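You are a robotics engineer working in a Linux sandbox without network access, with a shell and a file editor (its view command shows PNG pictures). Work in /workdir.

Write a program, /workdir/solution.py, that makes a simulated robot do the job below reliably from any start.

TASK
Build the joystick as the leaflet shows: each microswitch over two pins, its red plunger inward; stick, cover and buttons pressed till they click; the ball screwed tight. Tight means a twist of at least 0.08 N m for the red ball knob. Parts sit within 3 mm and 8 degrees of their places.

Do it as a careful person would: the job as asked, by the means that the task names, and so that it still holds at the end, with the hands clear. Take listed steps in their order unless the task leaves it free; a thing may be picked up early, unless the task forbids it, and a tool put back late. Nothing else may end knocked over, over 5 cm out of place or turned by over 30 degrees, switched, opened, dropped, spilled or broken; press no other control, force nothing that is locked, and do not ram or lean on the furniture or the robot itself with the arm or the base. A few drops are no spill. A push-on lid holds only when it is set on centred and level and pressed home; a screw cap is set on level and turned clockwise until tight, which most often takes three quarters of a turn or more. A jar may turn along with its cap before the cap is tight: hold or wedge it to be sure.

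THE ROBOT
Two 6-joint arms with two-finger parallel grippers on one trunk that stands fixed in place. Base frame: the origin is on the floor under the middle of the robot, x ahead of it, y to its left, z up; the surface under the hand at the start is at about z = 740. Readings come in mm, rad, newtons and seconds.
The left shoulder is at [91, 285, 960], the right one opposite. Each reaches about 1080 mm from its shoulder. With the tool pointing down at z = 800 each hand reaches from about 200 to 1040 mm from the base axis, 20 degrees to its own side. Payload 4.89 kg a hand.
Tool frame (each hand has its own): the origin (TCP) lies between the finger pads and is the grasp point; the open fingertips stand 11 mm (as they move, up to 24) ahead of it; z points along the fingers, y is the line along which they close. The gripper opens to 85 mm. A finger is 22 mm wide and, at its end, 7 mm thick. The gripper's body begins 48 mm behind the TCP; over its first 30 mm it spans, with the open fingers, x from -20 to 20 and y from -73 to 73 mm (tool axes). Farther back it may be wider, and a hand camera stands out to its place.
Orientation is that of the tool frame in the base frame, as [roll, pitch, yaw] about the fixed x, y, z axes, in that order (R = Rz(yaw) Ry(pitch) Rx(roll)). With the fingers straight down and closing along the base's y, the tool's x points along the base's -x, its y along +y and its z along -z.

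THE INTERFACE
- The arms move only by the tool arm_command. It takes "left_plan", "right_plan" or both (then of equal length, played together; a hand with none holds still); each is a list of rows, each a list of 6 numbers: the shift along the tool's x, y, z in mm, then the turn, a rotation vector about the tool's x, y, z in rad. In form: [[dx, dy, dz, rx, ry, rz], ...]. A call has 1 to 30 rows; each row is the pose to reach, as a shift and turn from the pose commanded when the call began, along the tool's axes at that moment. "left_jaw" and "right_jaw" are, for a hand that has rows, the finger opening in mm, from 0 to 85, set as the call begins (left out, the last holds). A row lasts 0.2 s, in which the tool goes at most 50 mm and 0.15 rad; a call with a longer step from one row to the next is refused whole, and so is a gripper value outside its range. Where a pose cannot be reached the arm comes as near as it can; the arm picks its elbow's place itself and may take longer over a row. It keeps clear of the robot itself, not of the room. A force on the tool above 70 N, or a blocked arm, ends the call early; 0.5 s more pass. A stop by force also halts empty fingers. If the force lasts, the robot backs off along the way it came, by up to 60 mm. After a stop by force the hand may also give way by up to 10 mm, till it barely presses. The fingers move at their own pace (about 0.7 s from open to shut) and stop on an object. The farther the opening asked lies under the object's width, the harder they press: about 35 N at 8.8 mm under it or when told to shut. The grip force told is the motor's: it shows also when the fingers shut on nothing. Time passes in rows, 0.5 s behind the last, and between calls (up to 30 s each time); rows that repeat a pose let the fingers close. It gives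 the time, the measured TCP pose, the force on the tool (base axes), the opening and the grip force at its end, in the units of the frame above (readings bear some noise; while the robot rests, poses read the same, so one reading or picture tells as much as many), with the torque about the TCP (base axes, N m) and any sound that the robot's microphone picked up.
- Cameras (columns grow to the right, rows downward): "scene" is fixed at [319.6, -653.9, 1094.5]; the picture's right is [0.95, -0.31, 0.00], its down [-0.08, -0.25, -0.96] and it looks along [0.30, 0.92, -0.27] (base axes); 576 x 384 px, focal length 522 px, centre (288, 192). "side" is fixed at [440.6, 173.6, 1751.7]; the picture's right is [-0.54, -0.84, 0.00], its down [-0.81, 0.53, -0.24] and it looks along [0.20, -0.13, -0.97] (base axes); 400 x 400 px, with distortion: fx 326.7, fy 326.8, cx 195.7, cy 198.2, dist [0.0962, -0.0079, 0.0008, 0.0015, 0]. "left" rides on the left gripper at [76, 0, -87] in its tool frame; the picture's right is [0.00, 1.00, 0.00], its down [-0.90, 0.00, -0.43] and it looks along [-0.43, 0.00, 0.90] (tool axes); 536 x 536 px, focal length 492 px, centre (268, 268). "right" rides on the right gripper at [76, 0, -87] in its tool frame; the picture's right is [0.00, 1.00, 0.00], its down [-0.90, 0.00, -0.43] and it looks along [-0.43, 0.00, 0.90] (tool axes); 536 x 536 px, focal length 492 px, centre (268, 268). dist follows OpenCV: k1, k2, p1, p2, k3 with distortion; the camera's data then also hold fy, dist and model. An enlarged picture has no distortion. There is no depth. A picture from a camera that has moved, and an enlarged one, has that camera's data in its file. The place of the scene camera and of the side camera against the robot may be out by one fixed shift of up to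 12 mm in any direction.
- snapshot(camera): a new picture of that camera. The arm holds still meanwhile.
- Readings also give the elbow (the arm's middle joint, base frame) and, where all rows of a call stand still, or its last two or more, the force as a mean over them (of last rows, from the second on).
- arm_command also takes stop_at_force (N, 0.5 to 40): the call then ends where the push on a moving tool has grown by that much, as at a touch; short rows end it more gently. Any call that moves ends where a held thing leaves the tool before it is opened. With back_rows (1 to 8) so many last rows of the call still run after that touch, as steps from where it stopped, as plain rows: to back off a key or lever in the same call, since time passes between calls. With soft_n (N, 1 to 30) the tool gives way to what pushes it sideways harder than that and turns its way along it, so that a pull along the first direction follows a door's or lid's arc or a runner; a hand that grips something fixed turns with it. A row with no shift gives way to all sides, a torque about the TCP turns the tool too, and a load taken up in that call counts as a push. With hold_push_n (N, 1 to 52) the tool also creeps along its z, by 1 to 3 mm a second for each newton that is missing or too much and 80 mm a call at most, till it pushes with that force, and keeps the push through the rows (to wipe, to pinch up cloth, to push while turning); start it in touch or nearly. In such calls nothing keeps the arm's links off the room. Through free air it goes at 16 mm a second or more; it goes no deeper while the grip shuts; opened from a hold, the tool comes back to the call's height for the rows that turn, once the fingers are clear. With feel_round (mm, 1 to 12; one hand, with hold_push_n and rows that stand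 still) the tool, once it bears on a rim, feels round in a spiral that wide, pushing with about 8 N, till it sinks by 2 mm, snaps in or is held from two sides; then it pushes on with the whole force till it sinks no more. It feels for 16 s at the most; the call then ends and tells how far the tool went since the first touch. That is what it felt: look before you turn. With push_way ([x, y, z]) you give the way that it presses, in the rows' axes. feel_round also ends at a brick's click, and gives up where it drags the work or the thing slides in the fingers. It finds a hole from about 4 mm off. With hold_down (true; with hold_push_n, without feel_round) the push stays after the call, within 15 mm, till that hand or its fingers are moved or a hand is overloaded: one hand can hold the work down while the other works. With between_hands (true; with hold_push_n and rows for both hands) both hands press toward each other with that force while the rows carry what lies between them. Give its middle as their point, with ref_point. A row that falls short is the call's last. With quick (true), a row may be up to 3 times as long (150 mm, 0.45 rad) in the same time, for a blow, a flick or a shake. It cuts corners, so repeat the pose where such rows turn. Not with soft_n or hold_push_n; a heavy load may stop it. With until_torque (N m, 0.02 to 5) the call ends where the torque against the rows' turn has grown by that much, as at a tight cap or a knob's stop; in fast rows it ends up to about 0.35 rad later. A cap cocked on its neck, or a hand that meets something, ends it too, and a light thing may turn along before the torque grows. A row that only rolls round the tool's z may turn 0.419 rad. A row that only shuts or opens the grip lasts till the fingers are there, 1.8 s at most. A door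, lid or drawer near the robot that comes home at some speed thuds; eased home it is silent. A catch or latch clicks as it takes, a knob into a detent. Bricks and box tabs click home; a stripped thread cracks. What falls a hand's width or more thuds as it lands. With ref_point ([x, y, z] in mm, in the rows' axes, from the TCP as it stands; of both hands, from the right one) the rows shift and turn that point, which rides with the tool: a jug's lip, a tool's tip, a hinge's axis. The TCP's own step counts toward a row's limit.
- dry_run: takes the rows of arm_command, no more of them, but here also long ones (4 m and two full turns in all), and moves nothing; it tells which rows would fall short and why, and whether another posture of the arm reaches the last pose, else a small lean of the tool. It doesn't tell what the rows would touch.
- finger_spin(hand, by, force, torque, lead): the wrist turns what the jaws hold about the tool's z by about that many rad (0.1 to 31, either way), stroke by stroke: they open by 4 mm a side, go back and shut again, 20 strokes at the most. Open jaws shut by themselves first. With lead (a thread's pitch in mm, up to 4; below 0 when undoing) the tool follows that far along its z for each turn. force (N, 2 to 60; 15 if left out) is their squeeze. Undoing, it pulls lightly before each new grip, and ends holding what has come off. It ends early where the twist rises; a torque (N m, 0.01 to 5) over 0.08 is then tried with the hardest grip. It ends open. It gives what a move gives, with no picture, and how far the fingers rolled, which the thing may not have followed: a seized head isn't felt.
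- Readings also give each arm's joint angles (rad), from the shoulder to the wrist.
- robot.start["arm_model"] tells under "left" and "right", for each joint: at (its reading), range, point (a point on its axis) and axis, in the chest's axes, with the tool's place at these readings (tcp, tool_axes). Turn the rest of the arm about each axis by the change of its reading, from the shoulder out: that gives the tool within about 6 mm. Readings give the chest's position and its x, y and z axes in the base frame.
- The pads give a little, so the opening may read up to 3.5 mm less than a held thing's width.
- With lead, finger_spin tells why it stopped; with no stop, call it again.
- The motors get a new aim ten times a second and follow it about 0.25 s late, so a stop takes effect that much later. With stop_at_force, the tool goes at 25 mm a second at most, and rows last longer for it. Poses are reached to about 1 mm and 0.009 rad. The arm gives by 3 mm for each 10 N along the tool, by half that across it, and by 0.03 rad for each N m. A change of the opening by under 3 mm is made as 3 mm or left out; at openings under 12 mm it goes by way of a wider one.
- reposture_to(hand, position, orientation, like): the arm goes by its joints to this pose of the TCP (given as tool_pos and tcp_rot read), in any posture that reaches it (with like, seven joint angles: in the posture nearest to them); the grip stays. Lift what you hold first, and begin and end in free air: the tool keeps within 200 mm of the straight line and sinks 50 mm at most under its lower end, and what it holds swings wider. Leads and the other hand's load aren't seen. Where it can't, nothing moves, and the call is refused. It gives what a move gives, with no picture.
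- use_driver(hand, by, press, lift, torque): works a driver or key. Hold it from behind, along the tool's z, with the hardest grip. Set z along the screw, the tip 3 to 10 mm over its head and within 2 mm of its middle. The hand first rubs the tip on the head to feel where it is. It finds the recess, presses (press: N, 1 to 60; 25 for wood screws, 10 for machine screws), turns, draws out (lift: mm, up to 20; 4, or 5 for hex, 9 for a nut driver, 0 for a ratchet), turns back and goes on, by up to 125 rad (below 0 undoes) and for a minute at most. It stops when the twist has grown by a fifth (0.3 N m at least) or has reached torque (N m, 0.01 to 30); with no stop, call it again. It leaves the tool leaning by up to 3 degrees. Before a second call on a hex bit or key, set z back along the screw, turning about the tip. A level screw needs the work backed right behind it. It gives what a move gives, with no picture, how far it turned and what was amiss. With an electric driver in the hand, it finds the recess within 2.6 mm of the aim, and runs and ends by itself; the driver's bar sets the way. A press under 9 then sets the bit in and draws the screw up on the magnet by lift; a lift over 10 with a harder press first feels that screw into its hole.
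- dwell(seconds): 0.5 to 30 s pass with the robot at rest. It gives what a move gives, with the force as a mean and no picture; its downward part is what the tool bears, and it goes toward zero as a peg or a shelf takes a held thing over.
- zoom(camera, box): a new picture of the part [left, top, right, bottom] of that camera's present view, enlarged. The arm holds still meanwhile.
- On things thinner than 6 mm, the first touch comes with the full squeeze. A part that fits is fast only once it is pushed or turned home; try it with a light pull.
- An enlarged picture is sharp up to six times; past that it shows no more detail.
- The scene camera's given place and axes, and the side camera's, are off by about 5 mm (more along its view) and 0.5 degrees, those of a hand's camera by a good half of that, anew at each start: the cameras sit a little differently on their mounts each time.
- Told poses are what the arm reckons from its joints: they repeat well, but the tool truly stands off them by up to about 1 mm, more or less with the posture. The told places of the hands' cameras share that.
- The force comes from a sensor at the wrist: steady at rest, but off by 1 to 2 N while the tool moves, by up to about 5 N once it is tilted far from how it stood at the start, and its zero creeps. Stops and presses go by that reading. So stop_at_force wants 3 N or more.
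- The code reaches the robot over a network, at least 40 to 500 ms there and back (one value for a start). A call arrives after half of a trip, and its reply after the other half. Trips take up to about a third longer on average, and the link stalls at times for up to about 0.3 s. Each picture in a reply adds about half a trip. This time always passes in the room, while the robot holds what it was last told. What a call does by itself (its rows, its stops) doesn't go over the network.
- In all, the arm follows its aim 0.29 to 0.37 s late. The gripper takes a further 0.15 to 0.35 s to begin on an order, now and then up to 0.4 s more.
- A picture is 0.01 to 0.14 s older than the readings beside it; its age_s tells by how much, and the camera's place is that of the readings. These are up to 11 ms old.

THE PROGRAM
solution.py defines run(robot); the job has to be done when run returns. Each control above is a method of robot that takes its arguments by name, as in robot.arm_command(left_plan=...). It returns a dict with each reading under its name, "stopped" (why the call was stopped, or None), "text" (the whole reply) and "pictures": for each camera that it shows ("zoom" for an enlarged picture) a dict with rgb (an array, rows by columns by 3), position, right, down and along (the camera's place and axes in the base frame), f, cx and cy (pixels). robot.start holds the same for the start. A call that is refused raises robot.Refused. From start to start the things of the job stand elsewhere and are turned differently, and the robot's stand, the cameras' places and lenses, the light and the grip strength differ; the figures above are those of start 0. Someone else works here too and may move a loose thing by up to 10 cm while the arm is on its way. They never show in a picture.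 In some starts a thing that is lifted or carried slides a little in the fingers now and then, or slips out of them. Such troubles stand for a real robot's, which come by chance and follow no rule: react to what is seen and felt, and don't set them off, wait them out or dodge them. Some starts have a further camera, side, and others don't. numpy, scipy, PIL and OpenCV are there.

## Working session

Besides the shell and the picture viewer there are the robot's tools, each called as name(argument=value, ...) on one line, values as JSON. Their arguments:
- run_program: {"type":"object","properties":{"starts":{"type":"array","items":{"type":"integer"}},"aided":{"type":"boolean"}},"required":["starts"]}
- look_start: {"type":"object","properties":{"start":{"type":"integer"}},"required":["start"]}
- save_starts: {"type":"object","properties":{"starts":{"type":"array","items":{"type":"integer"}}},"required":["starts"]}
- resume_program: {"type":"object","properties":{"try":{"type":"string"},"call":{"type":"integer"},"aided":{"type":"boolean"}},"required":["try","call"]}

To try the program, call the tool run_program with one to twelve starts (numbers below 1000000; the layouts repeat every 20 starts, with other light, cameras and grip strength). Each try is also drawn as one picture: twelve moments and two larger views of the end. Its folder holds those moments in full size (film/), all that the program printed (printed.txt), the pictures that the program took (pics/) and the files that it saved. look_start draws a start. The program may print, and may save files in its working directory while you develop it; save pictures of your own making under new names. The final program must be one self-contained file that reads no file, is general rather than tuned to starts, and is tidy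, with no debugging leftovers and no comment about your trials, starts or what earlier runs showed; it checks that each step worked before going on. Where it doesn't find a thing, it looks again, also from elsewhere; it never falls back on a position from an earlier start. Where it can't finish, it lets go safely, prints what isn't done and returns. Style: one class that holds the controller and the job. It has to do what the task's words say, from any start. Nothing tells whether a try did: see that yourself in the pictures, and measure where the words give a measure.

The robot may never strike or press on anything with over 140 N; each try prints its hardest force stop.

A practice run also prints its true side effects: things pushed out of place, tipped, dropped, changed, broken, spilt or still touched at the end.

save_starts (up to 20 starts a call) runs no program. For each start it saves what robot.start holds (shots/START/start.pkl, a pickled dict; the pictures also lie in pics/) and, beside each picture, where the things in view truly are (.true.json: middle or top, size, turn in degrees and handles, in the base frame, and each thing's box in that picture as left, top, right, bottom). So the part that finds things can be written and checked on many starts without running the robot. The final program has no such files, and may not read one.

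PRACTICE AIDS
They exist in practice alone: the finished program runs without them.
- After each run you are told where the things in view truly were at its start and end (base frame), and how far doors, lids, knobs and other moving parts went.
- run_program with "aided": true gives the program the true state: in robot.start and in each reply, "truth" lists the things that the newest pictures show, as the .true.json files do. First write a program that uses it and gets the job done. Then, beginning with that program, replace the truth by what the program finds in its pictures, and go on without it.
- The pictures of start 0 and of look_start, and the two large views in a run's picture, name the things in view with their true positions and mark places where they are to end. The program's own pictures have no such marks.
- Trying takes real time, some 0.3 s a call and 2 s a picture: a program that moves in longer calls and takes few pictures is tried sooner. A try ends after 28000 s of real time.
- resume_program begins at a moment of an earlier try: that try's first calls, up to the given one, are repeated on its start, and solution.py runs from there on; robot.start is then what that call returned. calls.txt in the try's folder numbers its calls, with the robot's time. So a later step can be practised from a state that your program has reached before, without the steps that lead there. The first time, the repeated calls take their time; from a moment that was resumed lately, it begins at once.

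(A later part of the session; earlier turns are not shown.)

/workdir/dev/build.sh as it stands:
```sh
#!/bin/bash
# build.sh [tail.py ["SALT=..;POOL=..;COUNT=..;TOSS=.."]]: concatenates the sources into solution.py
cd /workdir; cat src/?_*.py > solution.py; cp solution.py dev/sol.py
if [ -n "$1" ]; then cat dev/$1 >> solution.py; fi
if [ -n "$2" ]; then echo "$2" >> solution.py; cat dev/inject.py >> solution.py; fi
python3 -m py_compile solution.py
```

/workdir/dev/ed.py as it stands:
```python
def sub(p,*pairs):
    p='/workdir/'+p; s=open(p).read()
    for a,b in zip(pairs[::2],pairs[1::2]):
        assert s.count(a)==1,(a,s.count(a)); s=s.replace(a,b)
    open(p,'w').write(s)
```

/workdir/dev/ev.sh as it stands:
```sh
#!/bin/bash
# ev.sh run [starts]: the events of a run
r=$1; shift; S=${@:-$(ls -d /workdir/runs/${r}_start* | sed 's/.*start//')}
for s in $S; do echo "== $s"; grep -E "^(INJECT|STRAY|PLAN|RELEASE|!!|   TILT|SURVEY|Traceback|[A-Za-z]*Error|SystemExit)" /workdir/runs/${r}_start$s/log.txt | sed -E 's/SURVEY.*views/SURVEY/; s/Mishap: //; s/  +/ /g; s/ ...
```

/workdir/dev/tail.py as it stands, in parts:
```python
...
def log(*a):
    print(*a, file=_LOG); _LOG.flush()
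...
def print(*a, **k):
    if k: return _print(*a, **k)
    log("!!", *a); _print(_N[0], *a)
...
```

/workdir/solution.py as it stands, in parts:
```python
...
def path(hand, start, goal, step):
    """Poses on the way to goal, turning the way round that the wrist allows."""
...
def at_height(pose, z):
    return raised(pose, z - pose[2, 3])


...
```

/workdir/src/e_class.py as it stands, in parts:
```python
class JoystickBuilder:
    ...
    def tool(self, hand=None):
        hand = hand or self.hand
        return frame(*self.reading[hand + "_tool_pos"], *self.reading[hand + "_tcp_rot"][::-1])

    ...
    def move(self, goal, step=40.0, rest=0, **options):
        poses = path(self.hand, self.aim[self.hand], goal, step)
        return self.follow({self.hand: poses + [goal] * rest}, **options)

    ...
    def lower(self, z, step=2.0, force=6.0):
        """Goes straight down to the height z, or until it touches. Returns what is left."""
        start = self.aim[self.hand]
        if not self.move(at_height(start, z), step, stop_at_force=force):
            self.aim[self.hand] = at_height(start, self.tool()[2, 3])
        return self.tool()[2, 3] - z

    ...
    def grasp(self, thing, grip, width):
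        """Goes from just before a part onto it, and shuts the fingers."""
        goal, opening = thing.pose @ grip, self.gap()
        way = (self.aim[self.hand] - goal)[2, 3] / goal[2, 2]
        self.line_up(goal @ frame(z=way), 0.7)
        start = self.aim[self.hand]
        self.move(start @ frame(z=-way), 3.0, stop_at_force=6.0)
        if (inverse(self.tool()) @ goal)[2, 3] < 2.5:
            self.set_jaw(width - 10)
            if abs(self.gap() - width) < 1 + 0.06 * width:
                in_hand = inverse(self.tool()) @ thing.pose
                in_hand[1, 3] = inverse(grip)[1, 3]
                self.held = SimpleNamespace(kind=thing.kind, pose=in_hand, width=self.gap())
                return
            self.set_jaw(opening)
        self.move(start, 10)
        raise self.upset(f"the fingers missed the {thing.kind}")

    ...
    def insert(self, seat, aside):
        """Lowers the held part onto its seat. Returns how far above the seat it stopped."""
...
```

run_program(starts=[51,52,53,54,55,56], aided=true)

```text
start 51: the program ran to its end; ended at 871 s after 342 calls; force stops 0; side effects: none; picture: runs/023_start51/film.png
truly, at the start (base frame, mm): joystick base middle [703.0, -22.0, 761.0], turned -75.0 degrees; microswitch middle [655.0, -146.0, 745.0], turned 86.0 degrees; microswitch middle [564.0, -86.0, 745.0], turned -123.0 degrees; microswitch middle [818.0, -199.0, 745.0], turned -11.0 degrees; microswitch middle [519.0, -229.0, 745.0], turned -135.0 degrees; yellow gate plate middle [593.0, 100.0, 744.0], turned 2.0 degrees; white dust washer middle [625.0, -202.0, 746.0], turned -95.0 degrees; steel stick middle [568.0, -168.0, 778.0], turned -136.0 degrees; joystick cover middle [634.0, 245.0, 764.0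], turned -59.0 degrees; red fire button middle [848.0, 96.0, 755.0], turned 74.0 degrees; red fire button middle [771.0, 233.0, 755.0], turned 91.0 degrees; red ball knob middle [766.0, 176.0, 758.0], turned 139.0 degrees; black memory pack middle [675.0, -395.0, 753.0], turned -4.0 degrees; white mailer left inner wall middle [645.0, -491.0, 741.0], turned to 0.0 degrees (shut 90.0, open 0.0); white mailer left wall top middle [645.0, -520.0, 741.0], turned to 0.0 degrees (shut 90.0, open 0.0); white mailer left outer wall middle [645.0, -550.0, 741.0], turned to -0.0 degrees (shut 90.0, open 0.0)
truly, at the end (base frame, mm): joystick base middle [703.0, -22.0, 761.0], turned -75.0 degrees; microswitch middle [722.0, -26.0, 766.0], turned 105.0 degrees; microswitch middle [679.0, -18.0, 766.0], turned -75.0 degrees; microswitch middle [697.0, -44.0, 766.0], turned 15.0 degrees; microswitch middle [705.0, 0.0, 766.0], turned -165.0 degrees; yellow gate plate middle [701.0, -22.0, 775.0], turned -74.0 degrees; white dust washer middle [700.0, -22.0, 806.0], turned -81.0 degrees; steel stick middle [701.0, -22.0, 791.0], turned 11.0 degrees; joystick cover middle [701.0, -22.0, 776.0], turned -75.0 degrees; red fire button middle [725.0, 34.0, 785.0], turned 74.0 degrees; red fire button middle [750.0, -58.0, 785.0], turned 31.0 degrees; red ball knob middle [701.0, -22.0, 837.0], turned 105.0 degrees; pink stick holder middle [713.0, -164.0, 747.0], turned -90.0 degrees; white mailer left front ear middle [564.0, -555.0, 741.0], turned to -0.0 degrees (shut 90.0, open 0.0); joystick leaflet middle [1002.0, 9.0, 873.0], turned -93.0 degrees; white mailer left inner wall middle [645.0, -491.0, 741.0], turned to 0.0 degrees (shut 90.0, open 0.0)
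truly, parts that move: white mailer left inner wall turns from 90 (shut) to 0 (open) degrees: 0 at the start, 0 to 0 on the way, 0 at the end; white mailer left wall top turns from 90 (shut) to 0 (open) degrees: 0 at the start, 0 to 0 on the way, 0 at the end; white mailer left outer wall turns from 90 (shut) to 0 (open) degrees: -0 at the start, -0 to -0 on the way, -0 at the end; white mailer left front ear turns from 90 (shut) to 0 (open) degrees: -0 at the start, -0 to -0 on the way, -0 at the end; white mailer front wall turns from 90 (shut) to 0 (open) degrees: 0 at the start, 0 to 0 on the way, 0 at the end; white mailer left back ear turns from 90 (shut) to 0 (open) degrees: 0 at the start, 0 to 0 on the way, 0 at the end
126 Mishap: the stick slipped out.
203 Mishap: the plate slipped out.
342 built 11 calls 342 t 871.0 wall 901 MB 464

start 52: the program ran to its end; ended at 1040 s after 469 calls; force stops 0; side effects: none; picture: runs/023_start52/film.png
truly, at the start (base frame, mm): joystick base middle [581.0, 95.0, 761.0], turned -12.0 degrees; microswitch middle [594.0, -21.0, 745.0], turned 151.0 degrees; microswitch middle [473.0, -48.0, 745.0], turned 54.0 degrees; microswitch middle [727.0, -236.0, 745.0], turned -79.0 degrees; microswitch middle [526.0, -70.0, 745.0], turned 124.0 degrees; yellow gate plate middle [753.0, 23.0, 744.0], turned 87.0 degrees; white dust washer middle [662.0, -133.0, 746.0], turned -109.0 degrees; steel stick middle [601.0, -78.0, 778.0], turned -4.0 degrees; joystick cover middle [622.0, 273.0, 764.0], turned -88.0 degrees; red fire button middle [763.0, 160.0, 755.0], turned -147.0 degrees; red fire button middle [776.0, 330.0, 755.0], turned -53.0 degrees; red ball knob middle [576.0, -134.0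, 758.0], turned -45.0 degrees; black memory pack middle [625.0, -295.0, 753.0], turned -4.0 degrees; white mailer left inner wall middle [595.0, -391.0, 741.0], turned to 0.0 degrees (shut 90.0, open 0.0); pink stick holder middle [663.0, -64.0, 747.0], turned -90.0 degrees; white mailer left wall top middle [595.0, -420.0, 741.0], turned to 0.0 degrees (shut 90.0, open 0.0)
truly, at the end (base frame, mm): joystick base middle [581.0, 95.0, 761.0], turned -12.0 degrees; microswitch middle [563.0, 107.0, 766.0], turned -101.0 degrees; microswitch middle [567.0, 76.0, 766.0], turned -11.0 degrees; microswitch middle [598.0, 80.0, 766.0], turned 78.0 degrees; microswitch middle [594.0, 111.0, 766.0], turned 168.0 degrees; yellow gate plate middle [581.0, 93.0, 775.0], turned 168.0 degrees; white dust washer middle [580.0, 93.0, 806.0], turned -83.0 degrees; steel stick middle [581.0, 93.0, 791.0], turned 74.0 degrees; joystick cover middle [581.0, 93.0, 776.0], turned -12.0 degrees; red fire button middle [542.0, 141.0, 785.0], turned -146.0 degrees; red fire button middle [636.0, 120.0, 785.0], turned -65.0 degrees; red ball knob middle [580.0, 93.0, 837.0], turned -30.0 degrees; pink stick holder middle [663.0, -64.0, 747.0], turned -90.0 degrees; brass thumb nut middle [600.0, 663.0, 746.0], turned 90.0 degrees; joystick leaflet middle [921.0, 21.0, 873.0], turned -86.0 degrees; brass thumb nut middle [662.0, 663.0, 746.0], turned 90.0 degrees
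truly, parts that move: white mailer left inner wall turns from 90 (shut) to 0 (open) degrees: 0 at the start, 0 to 0 on the way, 0 at the end; white mailer left wall top turns from 90 (shut) to 0 (open) degrees: 0 at the start, 0 to 0 on the way, 0 at the end; white mailer left front ear turns from 90 (shut) to 0 (open) degrees: -0 at the start, -0 to -0 on the way, -0 at the end; white mailer front wall turns from 90 (shut) to 0 (open) degrees: 0 at the start, 0 to 0 on the way, 0 at the end; white mailer left outer wall turns from 90 (shut) to 0 (open) degrees: -0 at the start, -0 to -0 on the way, -0 at the end; white mailer left back ear turns from 90 (shut) to 0 (open) degrees: 0 at the start, 0 to 0 on the way, 0 at the end; white mailer left lid wing turns from 90 (shut) to 0 (open) degrees: 0 at the start, 0 to 0 on the way, 0 at the end
75 Mishap: the switch slipped out.
151 Mishap: the stick slipped out.
237 Mishap: the plate slipped out.
291 Mishap: the plate slipped out.
469 built 11 calls 469 t 1039.9 wall 1063 MB 517

start 53: the program ran to its end; ended at 873 s after 380 calls; force stops 0; side effects: none; picture: runs/023_start53/film.png
truly, at the start (base frame, mm): joystick base middle [491.0, -124.0, 761.0], turned 98.0 degrees; microswitch middle [751.0, -173.0, 745.0], turned -117.0 degrees; microswitch middle [605.0, -278.0, 745.0], turned -46.0 degrees; microswitch middle [632.0, -55.0, 745.0], turned 164.0 degrees; microswitch middle [548.0, -272.0, 745.0], turned -179.0 degrees; yellow gate plate middle [727.0, -69.0, 744.0], turned -74.0 degrees; white dust washer middle [742.0, -239.0, 746.0], turned 80.0 degrees; steel stick middle [440.0, -298.0, 778.0], turned 129.0 degrees; joystick cover middle [489.0, 113.0, 764.0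], turned 107.0 degrees; red fire button middle [678.0, 107.0, 755.0], turned 83.0 degrees; red fire button middle [741.0, 85.0, 755.0], turned 163.0 degrees; red ball knob middle [501.0, -323.0, 758.0], turned 71.0 degrees; black memory pack middle [575.0, -445.0, 753.0], turned -4.0 degrees; white mailer left inner wall middle [545.0, -541.0, 741.0], turned to 0.0 degrees (shut 90.0, open 0.0); white mailer left wall top middle [545.0, -570.0, 741.0], turned to 0.0 degrees (shut 90.0, open 0.0); pink stick holder middle [613.0, -214.0, 747.0], turned -90.0 degrees
truly, at the end (base frame, mm): joystick base middle [490.0, -124.0, 761.0], turned 98.0 degrees; microswitch middle [513.0, -131.0, 766.0], turned 98.0 degrees; microswitch middle [486.0, -145.0, 766.0], turned 6.0 degrees; microswitch middle [472.0, -118.0, 766.0], turned -82.0 degrees; microswitch middle [499.0, -103.0, 766.0], turned -172.0 degrees; yellow gate plate middle [493.0, -124.0, 775.0], turned 98.0 degrees; white dust washer middle [493.0, -124.0, 806.0], turned 101.0 degrees; steel stick middle [492.0, -124.0, 791.0], turned 94.0 degrees; joystick cover middle [492.0, -124.0, 776.0], turned 98.0 degrees; red fire button middle [448.0, -82.0, 785.0], turned 60.0 degrees; red fire button middle [461.0, -177.0, 785.0], turned 126.0 degrees; red ball knob middle [493.0, -124.0, 837.0], turned 89.0 degrees; pink stick holder middle [613.0, -214.0, 747.0], turned -90.0 degrees; brass thumb nut middle [550.0, 513.0, 746.0], turned 90.0 degrees; brass thumb nut middle [612.0, 513.0, 746.0], turned 90.0 degrees; holding bar middle [640.0, 578.0, 758.0], turned -90.0 degrees
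truly, parts that move: white mailer left inner wall turns from 90 (shut) to 0 (open) degrees: 0 at the start, 0 to 0 on the way, 0 at the end; white mailer left wall top turns from 90 (shut) to 0 (open) degrees: 0 at the start, 0 to 0 on the way, 0 at the end; white mailer left front ear turns from 90 (shut) to 0 (open) degrees: -0 at the start, -0 to -0 on the way, -0 at the end
107 Mishap: the stick slipped out.
184 Mishap: the plate slipped out.
281 Mishap: the fingers missed the washer.
312 Mishap: the fingers missed the washer.
380 built 11 calls 380 t 873.2 wall 917 MB 464

start 54: the program ran to its end; ended at 862 s after 350 calls; force stops 0; side effects: none; picture: runs/023_start54/film.png
truly, at the start (base frame, mm): joystick base middle [583.0, -86.0, 761.0], turned -88.0 degrees; microswitch middle [700.0, -378.0, 745.0], turned 117.0 degrees; microswitch middle [441.0, -51.0, 745.0], turned 170.0 degrees; microswitch middle [705.0, -274.0, 745.0], turned 70.0 degrees; microswitch middle [589.0, -324.0, 745.0], turned 139.0 degrees; yellow gate plate middle [508.0, -231.0, 744.0], turned 43.0 degrees; white dust washer middle [425.0, -116.0, 746.0], turned 54.0 degrees; steel stick middle [685.0, -113.0, 778.0], turned -64.0 degrees; joystick cover middle [559.0, 108.0, 764.0], turned -119.0 degrees; red fire button middle [762.0, -85.0, 755.0], turned -91.0 degrees; red fire button middle [739.0, 24.0, 755.0], turned 9.0 degrees; red ball knob middle [767.0, -219.0, 758.0], turned -144.0 degrees; black memory pack middle [575.0, -445.0, 753.0], turned -4.0 degrees; white mailer left inner wall middle [545.0, -541.0, 741.0], turned to 0.0 degrees (shut 90.0, open 0.0); white mailer left wall top middle [545.0, -570.0, 741.0], turned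 to 0.0 degrees (shut 90.0, open 0.0); white mailer left outer wall middle [545.0, -600.0, 741.0], turned to -0.0 degrees (shut 90.0, open 0.0)
truly, at the end (base frame, mm): joystick base middle [584.0, -87.0, 761.0], turned -88.0 degrees; microswitch middle [602.0, -96.0, 766.0], turned 92.0 degrees; microswitch middle [591.0, -67.0, 766.0], turned -177.0 degrees; microswitch middle [572.0, -107.0, 766.0], turned 2.0 degrees; microswitch middle [562.0, -78.0, 766.0], turned -88.0 degrees; yellow gate plate middle [582.0, -87.0, 775.0], turned 92.0 degrees; white dust washer middle [582.0, -87.0, 806.0], turned 55.0 degrees; steel stick middle [582.0, -87.0, 791.0], turned -2.0 degrees; joystick cover middle [582.0, -87.0, 776.0], turned -88.0 degrees; red fire button middle [621.0, -134.0, 785.0], turned -90.0 degrees; red fire button middle [618.0, -38.0, 785.0], turned -5.0 degrees; red ball knob middle [582.0, -87.0, 837.0], turned -131.0 degrees; pink stick holder middle [613.0, -214.0, 747.0], turned -90.0 degrees; brass thumb nut middle [550.0, 513.0, 746.0], turned 90.0 degrees; brass thumb nut middle [612.0, 513.0, 746.0], turned 90.0 degrees; holding bar middle [640.0, 578.0, 758.0], turned -90.0 degrees
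truly, parts that move: white mailer left inner wall turns from 90 (shut) to 0 (open) degrees: 0 at the start, 0 to 0 on the way, 0 at the end; white mailer left wall top turns from 90 (shut) to 0 (open) degrees: 0 at the start, 0 to 0 on the way, 0 at the end; white mailer left outer wall turns from 90 (shut) to 0 (open) degrees: -0 at the start, -0 to -0 on the way, -0 at the end; white mailer left front ear turns from 90 (shut) to 0 (open) degrees: -0 at the start, -0 to -0 on the way, -0 at the end; white mailer left back ear turns from 90 (shut) to 0 (open) degrees: 0 at the start, 0 to 0 on the way, 0 at the end
111 Mishap: the stick slipped out.
158 Mishap: the stick slipped out.
217 Mishap: the plate slipped out.
350 built 11 calls 350 t 862.4 wall 913 MB 468

start 55: the program ran to its end; ended at 724 s after 332 calls; force stops 0; side effects: none; picture: runs/023_start55/film.png
truly, at the start (base frame, mm): joystick base middle [650.0, -46.0, 761.0], turned -89.0 degrees; microswitch middle [653.0, -301.0, 745.0], turned 178.0 degrees; microswitch middle [555.0, -161.0, 745.0], turned -57.0 degrees; microswitch middle [490.0, 83.0, 745.0], turned -98.0 degrees; microswitch middle [544.0, 36.0, 745.0], turned 111.0 degrees; yellow gate plate middle [776.0, -32.0, 744.0], turned -90.0 degrees; white dust washer middle [530.0, -301.0, 746.0], turned -10.0 degrees; steel stick middle [717.0, 67.0, 778.0], turned -46.0 degrees; joystick cover middle [573.0, 236.0, 764.0], turned 99.0 degrees; red fire button middle [566.0, 92.0, 755.0], turned 128.0 degrees; red fire button middle [657.0, 77.0, 755.0], turned 128.0 degrees; red ball knob middle [771.0, -147.0, 758.0], turned -35.0 degrees; black memory pack middle [625.0, -395.0, 753.0], turned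 -4.0 degrees; pink stick holder middle [663.0, -164.0, 747.0], turned -90.0 degrees; white mailer left inner wall middle [595.0, -491.0, 741.0], turned to 0.0 degrees (shut 90.0, open 0.0); white mailer left wall top middle [595.0, -520.0, 741.0], turned to 0.0 degrees (shut 90.0, open 0.0)
truly, at the end (base frame, mm): joystick base middle [650.0, -46.0, 761.0], turned -89.0 degrees; microswitch middle [657.0, -26.0, 766.0], turned -179.0 degrees; microswitch middle [639.0, -66.0, 766.0], turned 1.0 degrees; microswitch middle [628.0, -37.0, 766.0], turned -88.0 degrees; microswitch middle [668.0, -55.0, 766.0], turned 91.0 degrees; yellow gate plate middle [648.0, -46.0, 775.0], turned -89.0 degrees; white dust washer middle [648.0, -46.0, 806.0], turned 6.0 degrees; steel stick middle [648.0, -46.0, 791.0], turned -3.0 degrees; joystick cover middle [648.0, -46.0, 776.0], turned -89.0 degrees; red fire button middle [685.0, 3.0, 785.0], turned 114.0 degrees; red fire button middle [687.0, -93.0, 785.0], turned 114.0 degrees; red ball knob middle [648.0, -46.0, 837.0], turned -37.0 degrees; pink stick holder middle [663.0, -164.0, 747.0], turned -90.0 degrees; brass thumb nut middle [600.0, 563.0, 746.0], turned 90.0 degrees; joystick leaflet middle [938.0, 43.0, 873.0], turned -83.0 degrees; brass thumb nut middle [662.0, 563.0, 746.0], turned 90.0 degrees
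truly, parts that move: white mailer left inner wall turns from 90 (shut) to 0 (open) degrees: 0 at the start, 0 to 0 on the way, 0 at the end; white mailer left wall top turns from 90 (shut) to 0 (open) degrees: 0 at the start, 0 to 0 on the way, 0 at the end; white mailer left front ear turns from 90 (shut) to 0 (open) degrees: -0 at the start, -0 to -0 on the way, -0 at the end; white mailer left outer wall turns from 90 (shut) to 0 (open) degrees: -0 at the start, -0 to -0 on the way, -0 at the end
118 Mishap: the stick slipped out.
192 Mishap: the plate slipped out.
332 built 11 calls 332 t 724.3 wall 798 MB 469

start 56: the program ran to its end; ended at 888 s after 380 calls; force stops 0; side effects: none; picture: runs/023_start56/film.png
truly, at the start (base frame, mm): joystick base middle [725.0, -1.0, 761.0], turned -177.0 degrees; microswitch middle [830.0, 95.0, 745.0], turned -171.0 degrees; microswitch middle [595.0, -297.0, 745.0], turned -15.0 degrees; microswitch middle [722.0, -192.0, 745.0], turned -43.0 degrees; microswitch middle [828.0, -264.0, 745.0], turned 5.0 degrees; yellow gate plate middle [554.0, 14.0, 744.0], turned -97.0 degrees; white dust washer middle [678.0, -257.0, 746.0], turned 18.0 degrees; steel stick middle [566.0, -99.0, 778.0], turned 169.0 degrees; joystick cover middle [595.0, 223.0, 764.0], turned -10.0 degrees; red fire button middle [826.0, 261.0, 755.0], turned 54.0 degrees; red fire button middle [719.0, 123.0, 755.0], turned 2.0 degrees; red ball knob middle [653.0, -151.0, 758.0], turned -112.0 degrees; black memory pack middle [675.0, -345.0, 753.0], turned -4.0 degrees; white mailer left inner wall middle [645.0, -441.0, 741.0], turned to 0.0 degrees (shut 90.0, open 0.0); white mailer left wall top middle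 [645.0, -470.0, 741.0], turned to 0.0 degrees (shut 90.0, open 0.0); white mailer left front ear middle [563.0, -505.0, 741.0], turned to -0.0 degrees (shut 90.0, open 0.0)
truly, at the end (base frame, mm): joystick base middle [725.0, -2.0, 761.0], turned -177.0 degrees; microswitch middle [733.0, 20.0, 766.0], turned -177.0 degrees; microswitch middle [717.0, -20.0, 766.0], turned 4.0 degrees; microswitch middle [746.0, -9.0, 766.0], turned 93.0 degrees; microswitch middle [705.0, 8.0, 766.0], turned -89.0 degrees; yellow gate plate middle [725.0, 0.0, 775.0], turned 3.0 degrees; white dust washer middle [726.0, 0.0, 806.0], turned 40.0 degrees; steel stick middle [725.0, 0.0, 791.0], turned -91.0 degrees; joystick cover middle [725.0, 0.0, 776.0], turned -177.0 degrees; red fire button middle [775.0, -35.0, 785.0], turned 27.0 degrees; red fire button middle [679.0, -41.0, 785.0], turned -10.0 degrees; red ball knob middle [725.0, 0.0, 837.0], turned -112.0 degrees; pink stick holder middle [713.0, -114.0, 747.0], turned -90.0 degrees; joystick leaflet middle [993.0, 28.0, 873.0], turned -88.0 degrees; brass thumb nut middle [650.0, 613.0, 746.0], turned 90.0 degrees; brass thumb nut middle [712.0, 613.0, 746.0], turned 90.0 degrees
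truly, parts that move: white mailer left inner wall turns from 90 (shut) to 0 (open) degrees: 0 at the start, 0 to 0 on the way, 0 at the end; white mailer left wall top turns from 90 (shut) to 0 (open) degrees: 0 at the start, 0 to 0 on the way, 0 at the end; white mailer left front ear turns from 90 (shut) to 0 (open) degrees: -0 at the start, -0 to -0 on the way, -0 at the end; white mailer left back ear turns from 90 (shut) to 0 (open) degrees: 0 at the start, 0 to 0 on the way, 0 at the end; white mailer front wall turns from 90 (shut) to 0 (open) degrees: 0 at the start, 0 to 0 on the way, 0 at the end; white mailer left outer wall turns from 90 (shut) to 0 (open) degrees: -0 at the start, -0 to -0 on the way, -0 at the end
128 Mishap: the stick slipped out.
205 Mishap: the plate slipped out.
380 built 11 calls 380 t 887.7 wall 923 MB 468
```

```bash
cd /workdir; N=40 dev/ev.sh 023 | uniq | grep -v "^SURVEY" | cut -c1-130 | head -130; grep -n -B9 "missed the washer" runs/023_start53/log.txt | cut -c1-230
```

```text
== 51
INJECT late stick 12
!! the stick slipped out.
 TILT steel stick [708.0, -47.0, 781.0] 71
STRAY 144 stick [701 -23 760] 12s -> [707.1 -46.9 780.8] lean 71 sup 0.80
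PLAN stick lean 71 (right, 10, 12, tilt 12)
RELEASE stick lean 0 tool 60 [564 -80 798]
STRAY 162 stick [564 -66 781] 7s -> [563.2 -65.1 778 ] lean 0 sup 0.96
INJECT late plate 54
!! the plate slipped out.
STRAY 221 plate [710 -44 765] 4s -> [700.3 -22.8 775.2] lean 0 sup 0.99
!! built 11 calls 342 t 871.0 wall 901 MB 464
== 52
!! the switch slipped out.
STRAY 94 switch [501 -13 745] 8s -> [500 -13.3 745.3] lean 0 sup 1.00
INJECT late stick 15
!! the stick slipped out.
STRAY 169 stick [581 94 760] 34s -> [581.7 93.2 799 ] lean 0 sup 0.98
PLAN stick lean 0 (left, 10, 12, tilt 0)
RELEASE stick lean 0 tool 0 [504 -42 806]
STRAY 188 stick [504 -42 781] 6s -> [502.3 -41.8 777.7] lean 0 sup 0.99
INJECT late plate 43
!! the plate slipped out.
STRAY 255 plate [564 98 765] 5s -> [581.3 93.7 775.2] lean 0 sup 0.96
PLAN plate lean 0 (left, 40, 12, tilt 5)
RELEASE plate lean 5 tool 0 [469 -85 764]
STRAY 277 plate [493 -55 748] 4s -> [492.4 -54.9 744.3] lean 0 sup 0.97
!! the plate slipped out.
STRAY 310 plate [525 5 744] 4s -> [524.8 4.1 743.8] lean 1 sup 0.97
PLAN drag plate (array([525., 4., 773]), array([-14., -21., 0])) 0s
STRAY 323 plate [513 -17 744] 3s -> [510.2 -16.2 744.1] lean 0 sup 0.99
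!! built 11 calls 469 t 1039.9 wall 1063 MB 517
== 53
INJECT late stick 24
!! the stick slipped out.
STRAY 125 stick [ 494 -124 760] 9s -> [ 492.8 -125.2 799 ] lean 0 sup 0.94
PLAN stick lean 0 (right, 10, 12, tilt 0)
RELEASE stick lean 0 tool 0 [612 -6 806]
STRAY 142 stick [612 -6 781] 8s -> [611.9 -6.1 777.9] lean 0 sup 0.92
INJECT late plate 23
!! the plate slipped out.
STRAY 202 plate [ 496 -148 765] 4s -> [ 493.3 -124.9 775.1] lean 1 sup 0.99
!! the fingers missed the washer.
STRAY 300 washer [ 742 -242 744] 4s -> [ 741.8 -240.1 746.2] lean 0 sup 1.00
!! the fingers missed the washer.
STRAY 331 washer [ 742 -240 744] 3s -> [ 741.8 -239.9 745.6] lean 1 sup 1.00
!! built 11 calls 380 t 873.2 wall 917 MB 464
== 54
INJECT late stick 22
!! the stick slipped out.
 TILT steel stick [588.0, -87.0, 799.0] 10
STRAY 129 stick [585 -87 760] 15s -> [587.6 -87 798.6] lean 10 sup 0.97
PLAN stick lean 10 (right, 10, 12, tilt 1)
RELEASE stick lean 0 tool 10 [ 576 -321 806]
STRAY 146 stick [ 576 -319 781] 9s -> [ 575.8 -318.5 777.8] lean 0 sup 0.96
!! the stick slipped out.
STRAY 177 stick [ 576 -316 754] 5s -> [ 575.7 -319.1 777.5] lean 0 sup 0.96
INJECT late plate 51
!! the plate slipped out.
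STRAY 235 plate [ 588 -110 765] 4s -> [581.1 -87.1 775.6] lean 1 sup 0.94
!! built 11 calls 350 t 862.4 wall 913 MB 468
== 55
INJECT late stick 33
!! the stick slipped out.
 TILT steel stick [653.0, -52.0, 798.0] 12
STRAY 136 stick [645 -46 760] 9s -> [653.3 -52.2 798.4] lean 12 sup 0.99
PLAN stick lean 12 (right, 10, 12, tilt 7)
RELEASE stick lean 0 tool 10 [504 -44 805]
STRAY 153 stick [503 -42 781] 5s -> [503.7 -41.8 777.7] lean 0 sup 0.95
INJECT late plate 46
!! the plate slipped out.
STRAY 210 plate [652 -66 765] 4s -> [647.5 -46.7 775.4] lean 0 sup 0.93
!! built 11 calls 332 t 724.3 wall 798 MB 469
== 56
INJECT late stick 38
!! the stick slipped out.
 TILT steel stick [731.0, 6.0, 798.0] 12
STRAY 146 stick [725 -0 760] 9s -> [730.2 6.7 798.6] lean 12 sup 0.95
PLAN stick lean 12 (right, 10, 12, tilt 8)
RELEASE stick lean 0 tool 20 [ 769 -216 805]
STRAY 163 stick [ 769 -210 782] 4s -> [ 769.3 -209.9 778.5] lean 0 sup 0.97
INJECT late plate 53
!! the plate slipped out.
 TILT yellow gate plate [725.0, 2.0, 781.0] 8
STRAY 223 plate [724 0 760] 5s -> [725.8 2.9 780.8] lean 8 sup 0.97
PLAN plate lean 8 (left, 40, 12, tilt 4)
RELEASE plate lean 4 tool 6 [565 -17 766]
STRAY 245 plate [563 -19 748] 3s -> [563.3 -18.7 744.2] lean 0 sup 0.98
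!! built 11 calls 380 t 887.7 wall 923 MB 468
315--- fetch ['washer'] wall 544
316-274 t518 l arm 19  pos [451.7, 480.0, 1002.5] y-0 tilt1 err [1.7, -0.0, 2.5] F [-0.1, -0.1, 0.5] Tz 0.01 gap 60.5  
317-275 t521 r arm 12 {'right_jaw': 50.0} pos [741.7, -241.8, 872.2] y-0 tilt0 err [-0.4, -1.0, 2.2] F [0.5, -0.5, 1.0] Tz -0.01 gap 50.0  
318-   fit 276 washer 1  [1.19 2.07 0.78 | 0.000 -0.000 -0.000] sup 0.91
319-277 t523 r arm 1 {'right_jaw': 30.0} pos [741.6, -241.8, 872.3] y-0 tilt0 err [-0.2, -1.5, 2.3] F [0.5, -0.4, 1.0] Tz -0.01 gap 30.0  
320-278 t525 r arm 6  pos [742.0, -240.5, 786.4] y-0 tilt0 err [0.2, -0.2, 2.3] F [0.5, -0.5, 1.3] Tz 0.0 gap 30.0  
321-   fit 279 washer 1  [0.22 0.34 0.13 | -0.000 -0.000 0.000] sup 0.95
322-280 t527 r arm 6 {'stop_at_force': 6.0} pos [741.8, -240.8, 770.9] y-0 tilt0 err [-0.0, -0.5, 2.8] F [1.0, -0.1, 1.5] Tz 0.01 gap 30.0  
323-281 t529 r arm 2  pos [741.4, -241.4, 786.3] y-0 tilt0 err [-0.4, -1.1, 2.2] F [1.0, -0.2, 0.2] Tz -0.01 gap 30.0  
324:!! Mishap: the fingers missed the washer.
--
337--- fetch ['washer'] wall 595
338-305 t578 r arm 14 {'right_jaw': 50.0} pos [741.4, -240.7, 871.9] y-2 tilt0 err [-0.4, -0.6, 1.9] F [0.6, -1.0, 0.9] Tz 0.0 gap 50.5  
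339-   fit 306 washer 1  [1.67 1.45 0.78 | -0.000 -0.000 -0.000] sup 0.87
340-307 t581 r arm 1 {'right_jaw': 30.0} pos [741.4, -240.8, 872.0] y-0 tilt0 err [-0.5, -0.7, 2.0] F [0.9, -1.0, 0.8] Tz 0.0 gap 30.5  
341-308 t583 r arm 6  pos [741.3, -240.8, 786.4] y-0 tilt0 err [-0.6, -0.7, 2.3] F [0.6, -0.5, 0.9] Tz 0.02 gap 30.5  
342-   fit 309 washer 1  [-0.09 -0.07 -0.01 | -0.000 -0.000 0.000] sup 0.93
343-310 t584 r arm 2  pos [741.8, -239.9, 786.4] y-0 tilt0 err [-0.5, -0.3, 2.3] F [0.6, -0.7, 0.8] Tz 0.02 gap 30.5  
344-311 t586 r arm 6 {'stop_at_force': 6.0} pos [742.4, -240.2, 770.7] y-0 tilt0 err [0.1, -0.6, 2.6] F [0.6, -0.6, 1.1] Tz 0.02 gap 30.5  
345-312 t587 r arm 2  pos [742.3, -240.2, 786.4] y-0 tilt0 err [-0.0, -0.6, 2.3] F [0.6, -0.4, 0.4] Tz -0.02 gap 30.5  
346:!! Mishap: the fingers missed the washer.
```

```bash
cd /workdir; cat > /tmp/z.py <<'E'
import glob,re,numpy as np
rows=[]; ins={}
for f in sorted(glob.glob('/workdir/runs/0*/log.txt')):
    if int(f.split('/')[3][:3])<11: continue
    L=open(f).read().split('\n'); prev=None; kind=None
    for l in L:
        if l.startswith('-- fetch'): kind=l.split("'")[1] if "'" in l else None
        if '-> insert' in l: ins.setdefault(kind,[]).append(float(l.split()[-1]))
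        m=re.search(r' arm (\d+) (.*)pos (\[.*?\]).*err (\[.*?\]) F (\[.*?\])',l)
        if not m: continue
        e=eval(m.group(4)); F=eval(m.group(5))
        if 'stop_at_force' in m.group(2) and 'stopped' not in l and prev is not None and abs(F[2])<1.8 and abs(prev)<5: rows.append((prev,e[2]))
        prev=e[2]
r=np.array(rows); print(len(r)); p=[0,.1,1,10,50,90,99,99.9,100]
print('after',np.percentile(r[:,1],p).round(1)); print('before',np.percentile(r[:,0],p).round(1)); print('diff',np.percentile(r[:,1]-r[:,0],p).round(1))
for k,v in ins.items(): print(k,len(v),np.percentile(v,[0,1,10,50,90,97,99,100]).round(1))
E
python3 /tmp/z.py
```

```text
1763
after [-2.8 -2.7 -2.1 -0.8  0.1  0.8  1.8  2.8 79.7]
before [-2.7 -2.5 -2.  -0.8  0.   0.6  1.7  2.5  2.6]
diff [-2.6 -0.9 -0.7 -0.4  0.1  0.6  1.   1.7 81.1]
switch 274 [-0.8 -0.5 -0.3  0.   0.4  7.7  8.9 10. ]
stick 54 [5.1 5.3 5.7 6.1 6.6 6.7 6.9 7.1]
plate 47 [-0.5 -0.5 -0.4 -0.1  0.2  0.2  0.3  0.3]
cover 54 [ 0.6  0.6  0.8  1.4  1.9  6.6 10.1 13.4]
button 88 [-0.2 -0.   0.3  0.7  1.   1.2  1.4  2.4]
washer 42 [-0.6 -0.4 -0.2  0.1  0.4  0.6  0.9  1.2]
ball 48 [4.3 4.4 4.7 5.2 8.6 8.8 9.  9.1]
```

```bash
cd /workdir; cat > /tmp/e.py <<'E'
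import sys; sys.path.insert(0,'/workdir/dev')
from ed import sub
sub('src/e_class.py',
'''        if not self.move(at_height(start, z), step, stop_at_force=force):
''','''        sag = np.clip((start - self.tool())[2, 3], -3, 3)
        if not self.move(at_height(start, z + sag), step, stop_at_force=force):
''',
'''        way = (self.aim[self.hand] - goal)[2, 3] / goal[2, 2]
''','''        way = (self.tool() - goal)[2, 3] / goal[2, 2]
''')
E
python3 /tmp/e.py; dev/build.sh; awk 'length>100' solution.py; cd dev; OMP_NUM_THREADS=1 timeout 500 python3 mock.py 2>&1 | tr '\n' ';'; cd ..; dev/build.sh tail.py "SALT=1;POOL=[4];COUNT=1;TOSS=0.35"
```

```text
0 11 219 1.6;   drag switch [  4. -20.   0.];1 11 228 2.4;2 11 217 1.9;3 11 217 1.8;4 11 219 2.0;5 11 218 2.0;6 11 219 2.3;7 11 219 1.9;8 11 218 1.9;9 11 217 2.3;10 11 219 1.7;11 11 218 1.6;12 11 217 1.6;13 11 217 1.7;14 11 217 1.7;15 11 219 1.7;16 11 219 1.6;   drag switch [ 3. 20.  0.];17 11 230 2.1;18 11 218 1.7;19 11 219 1.6;
```

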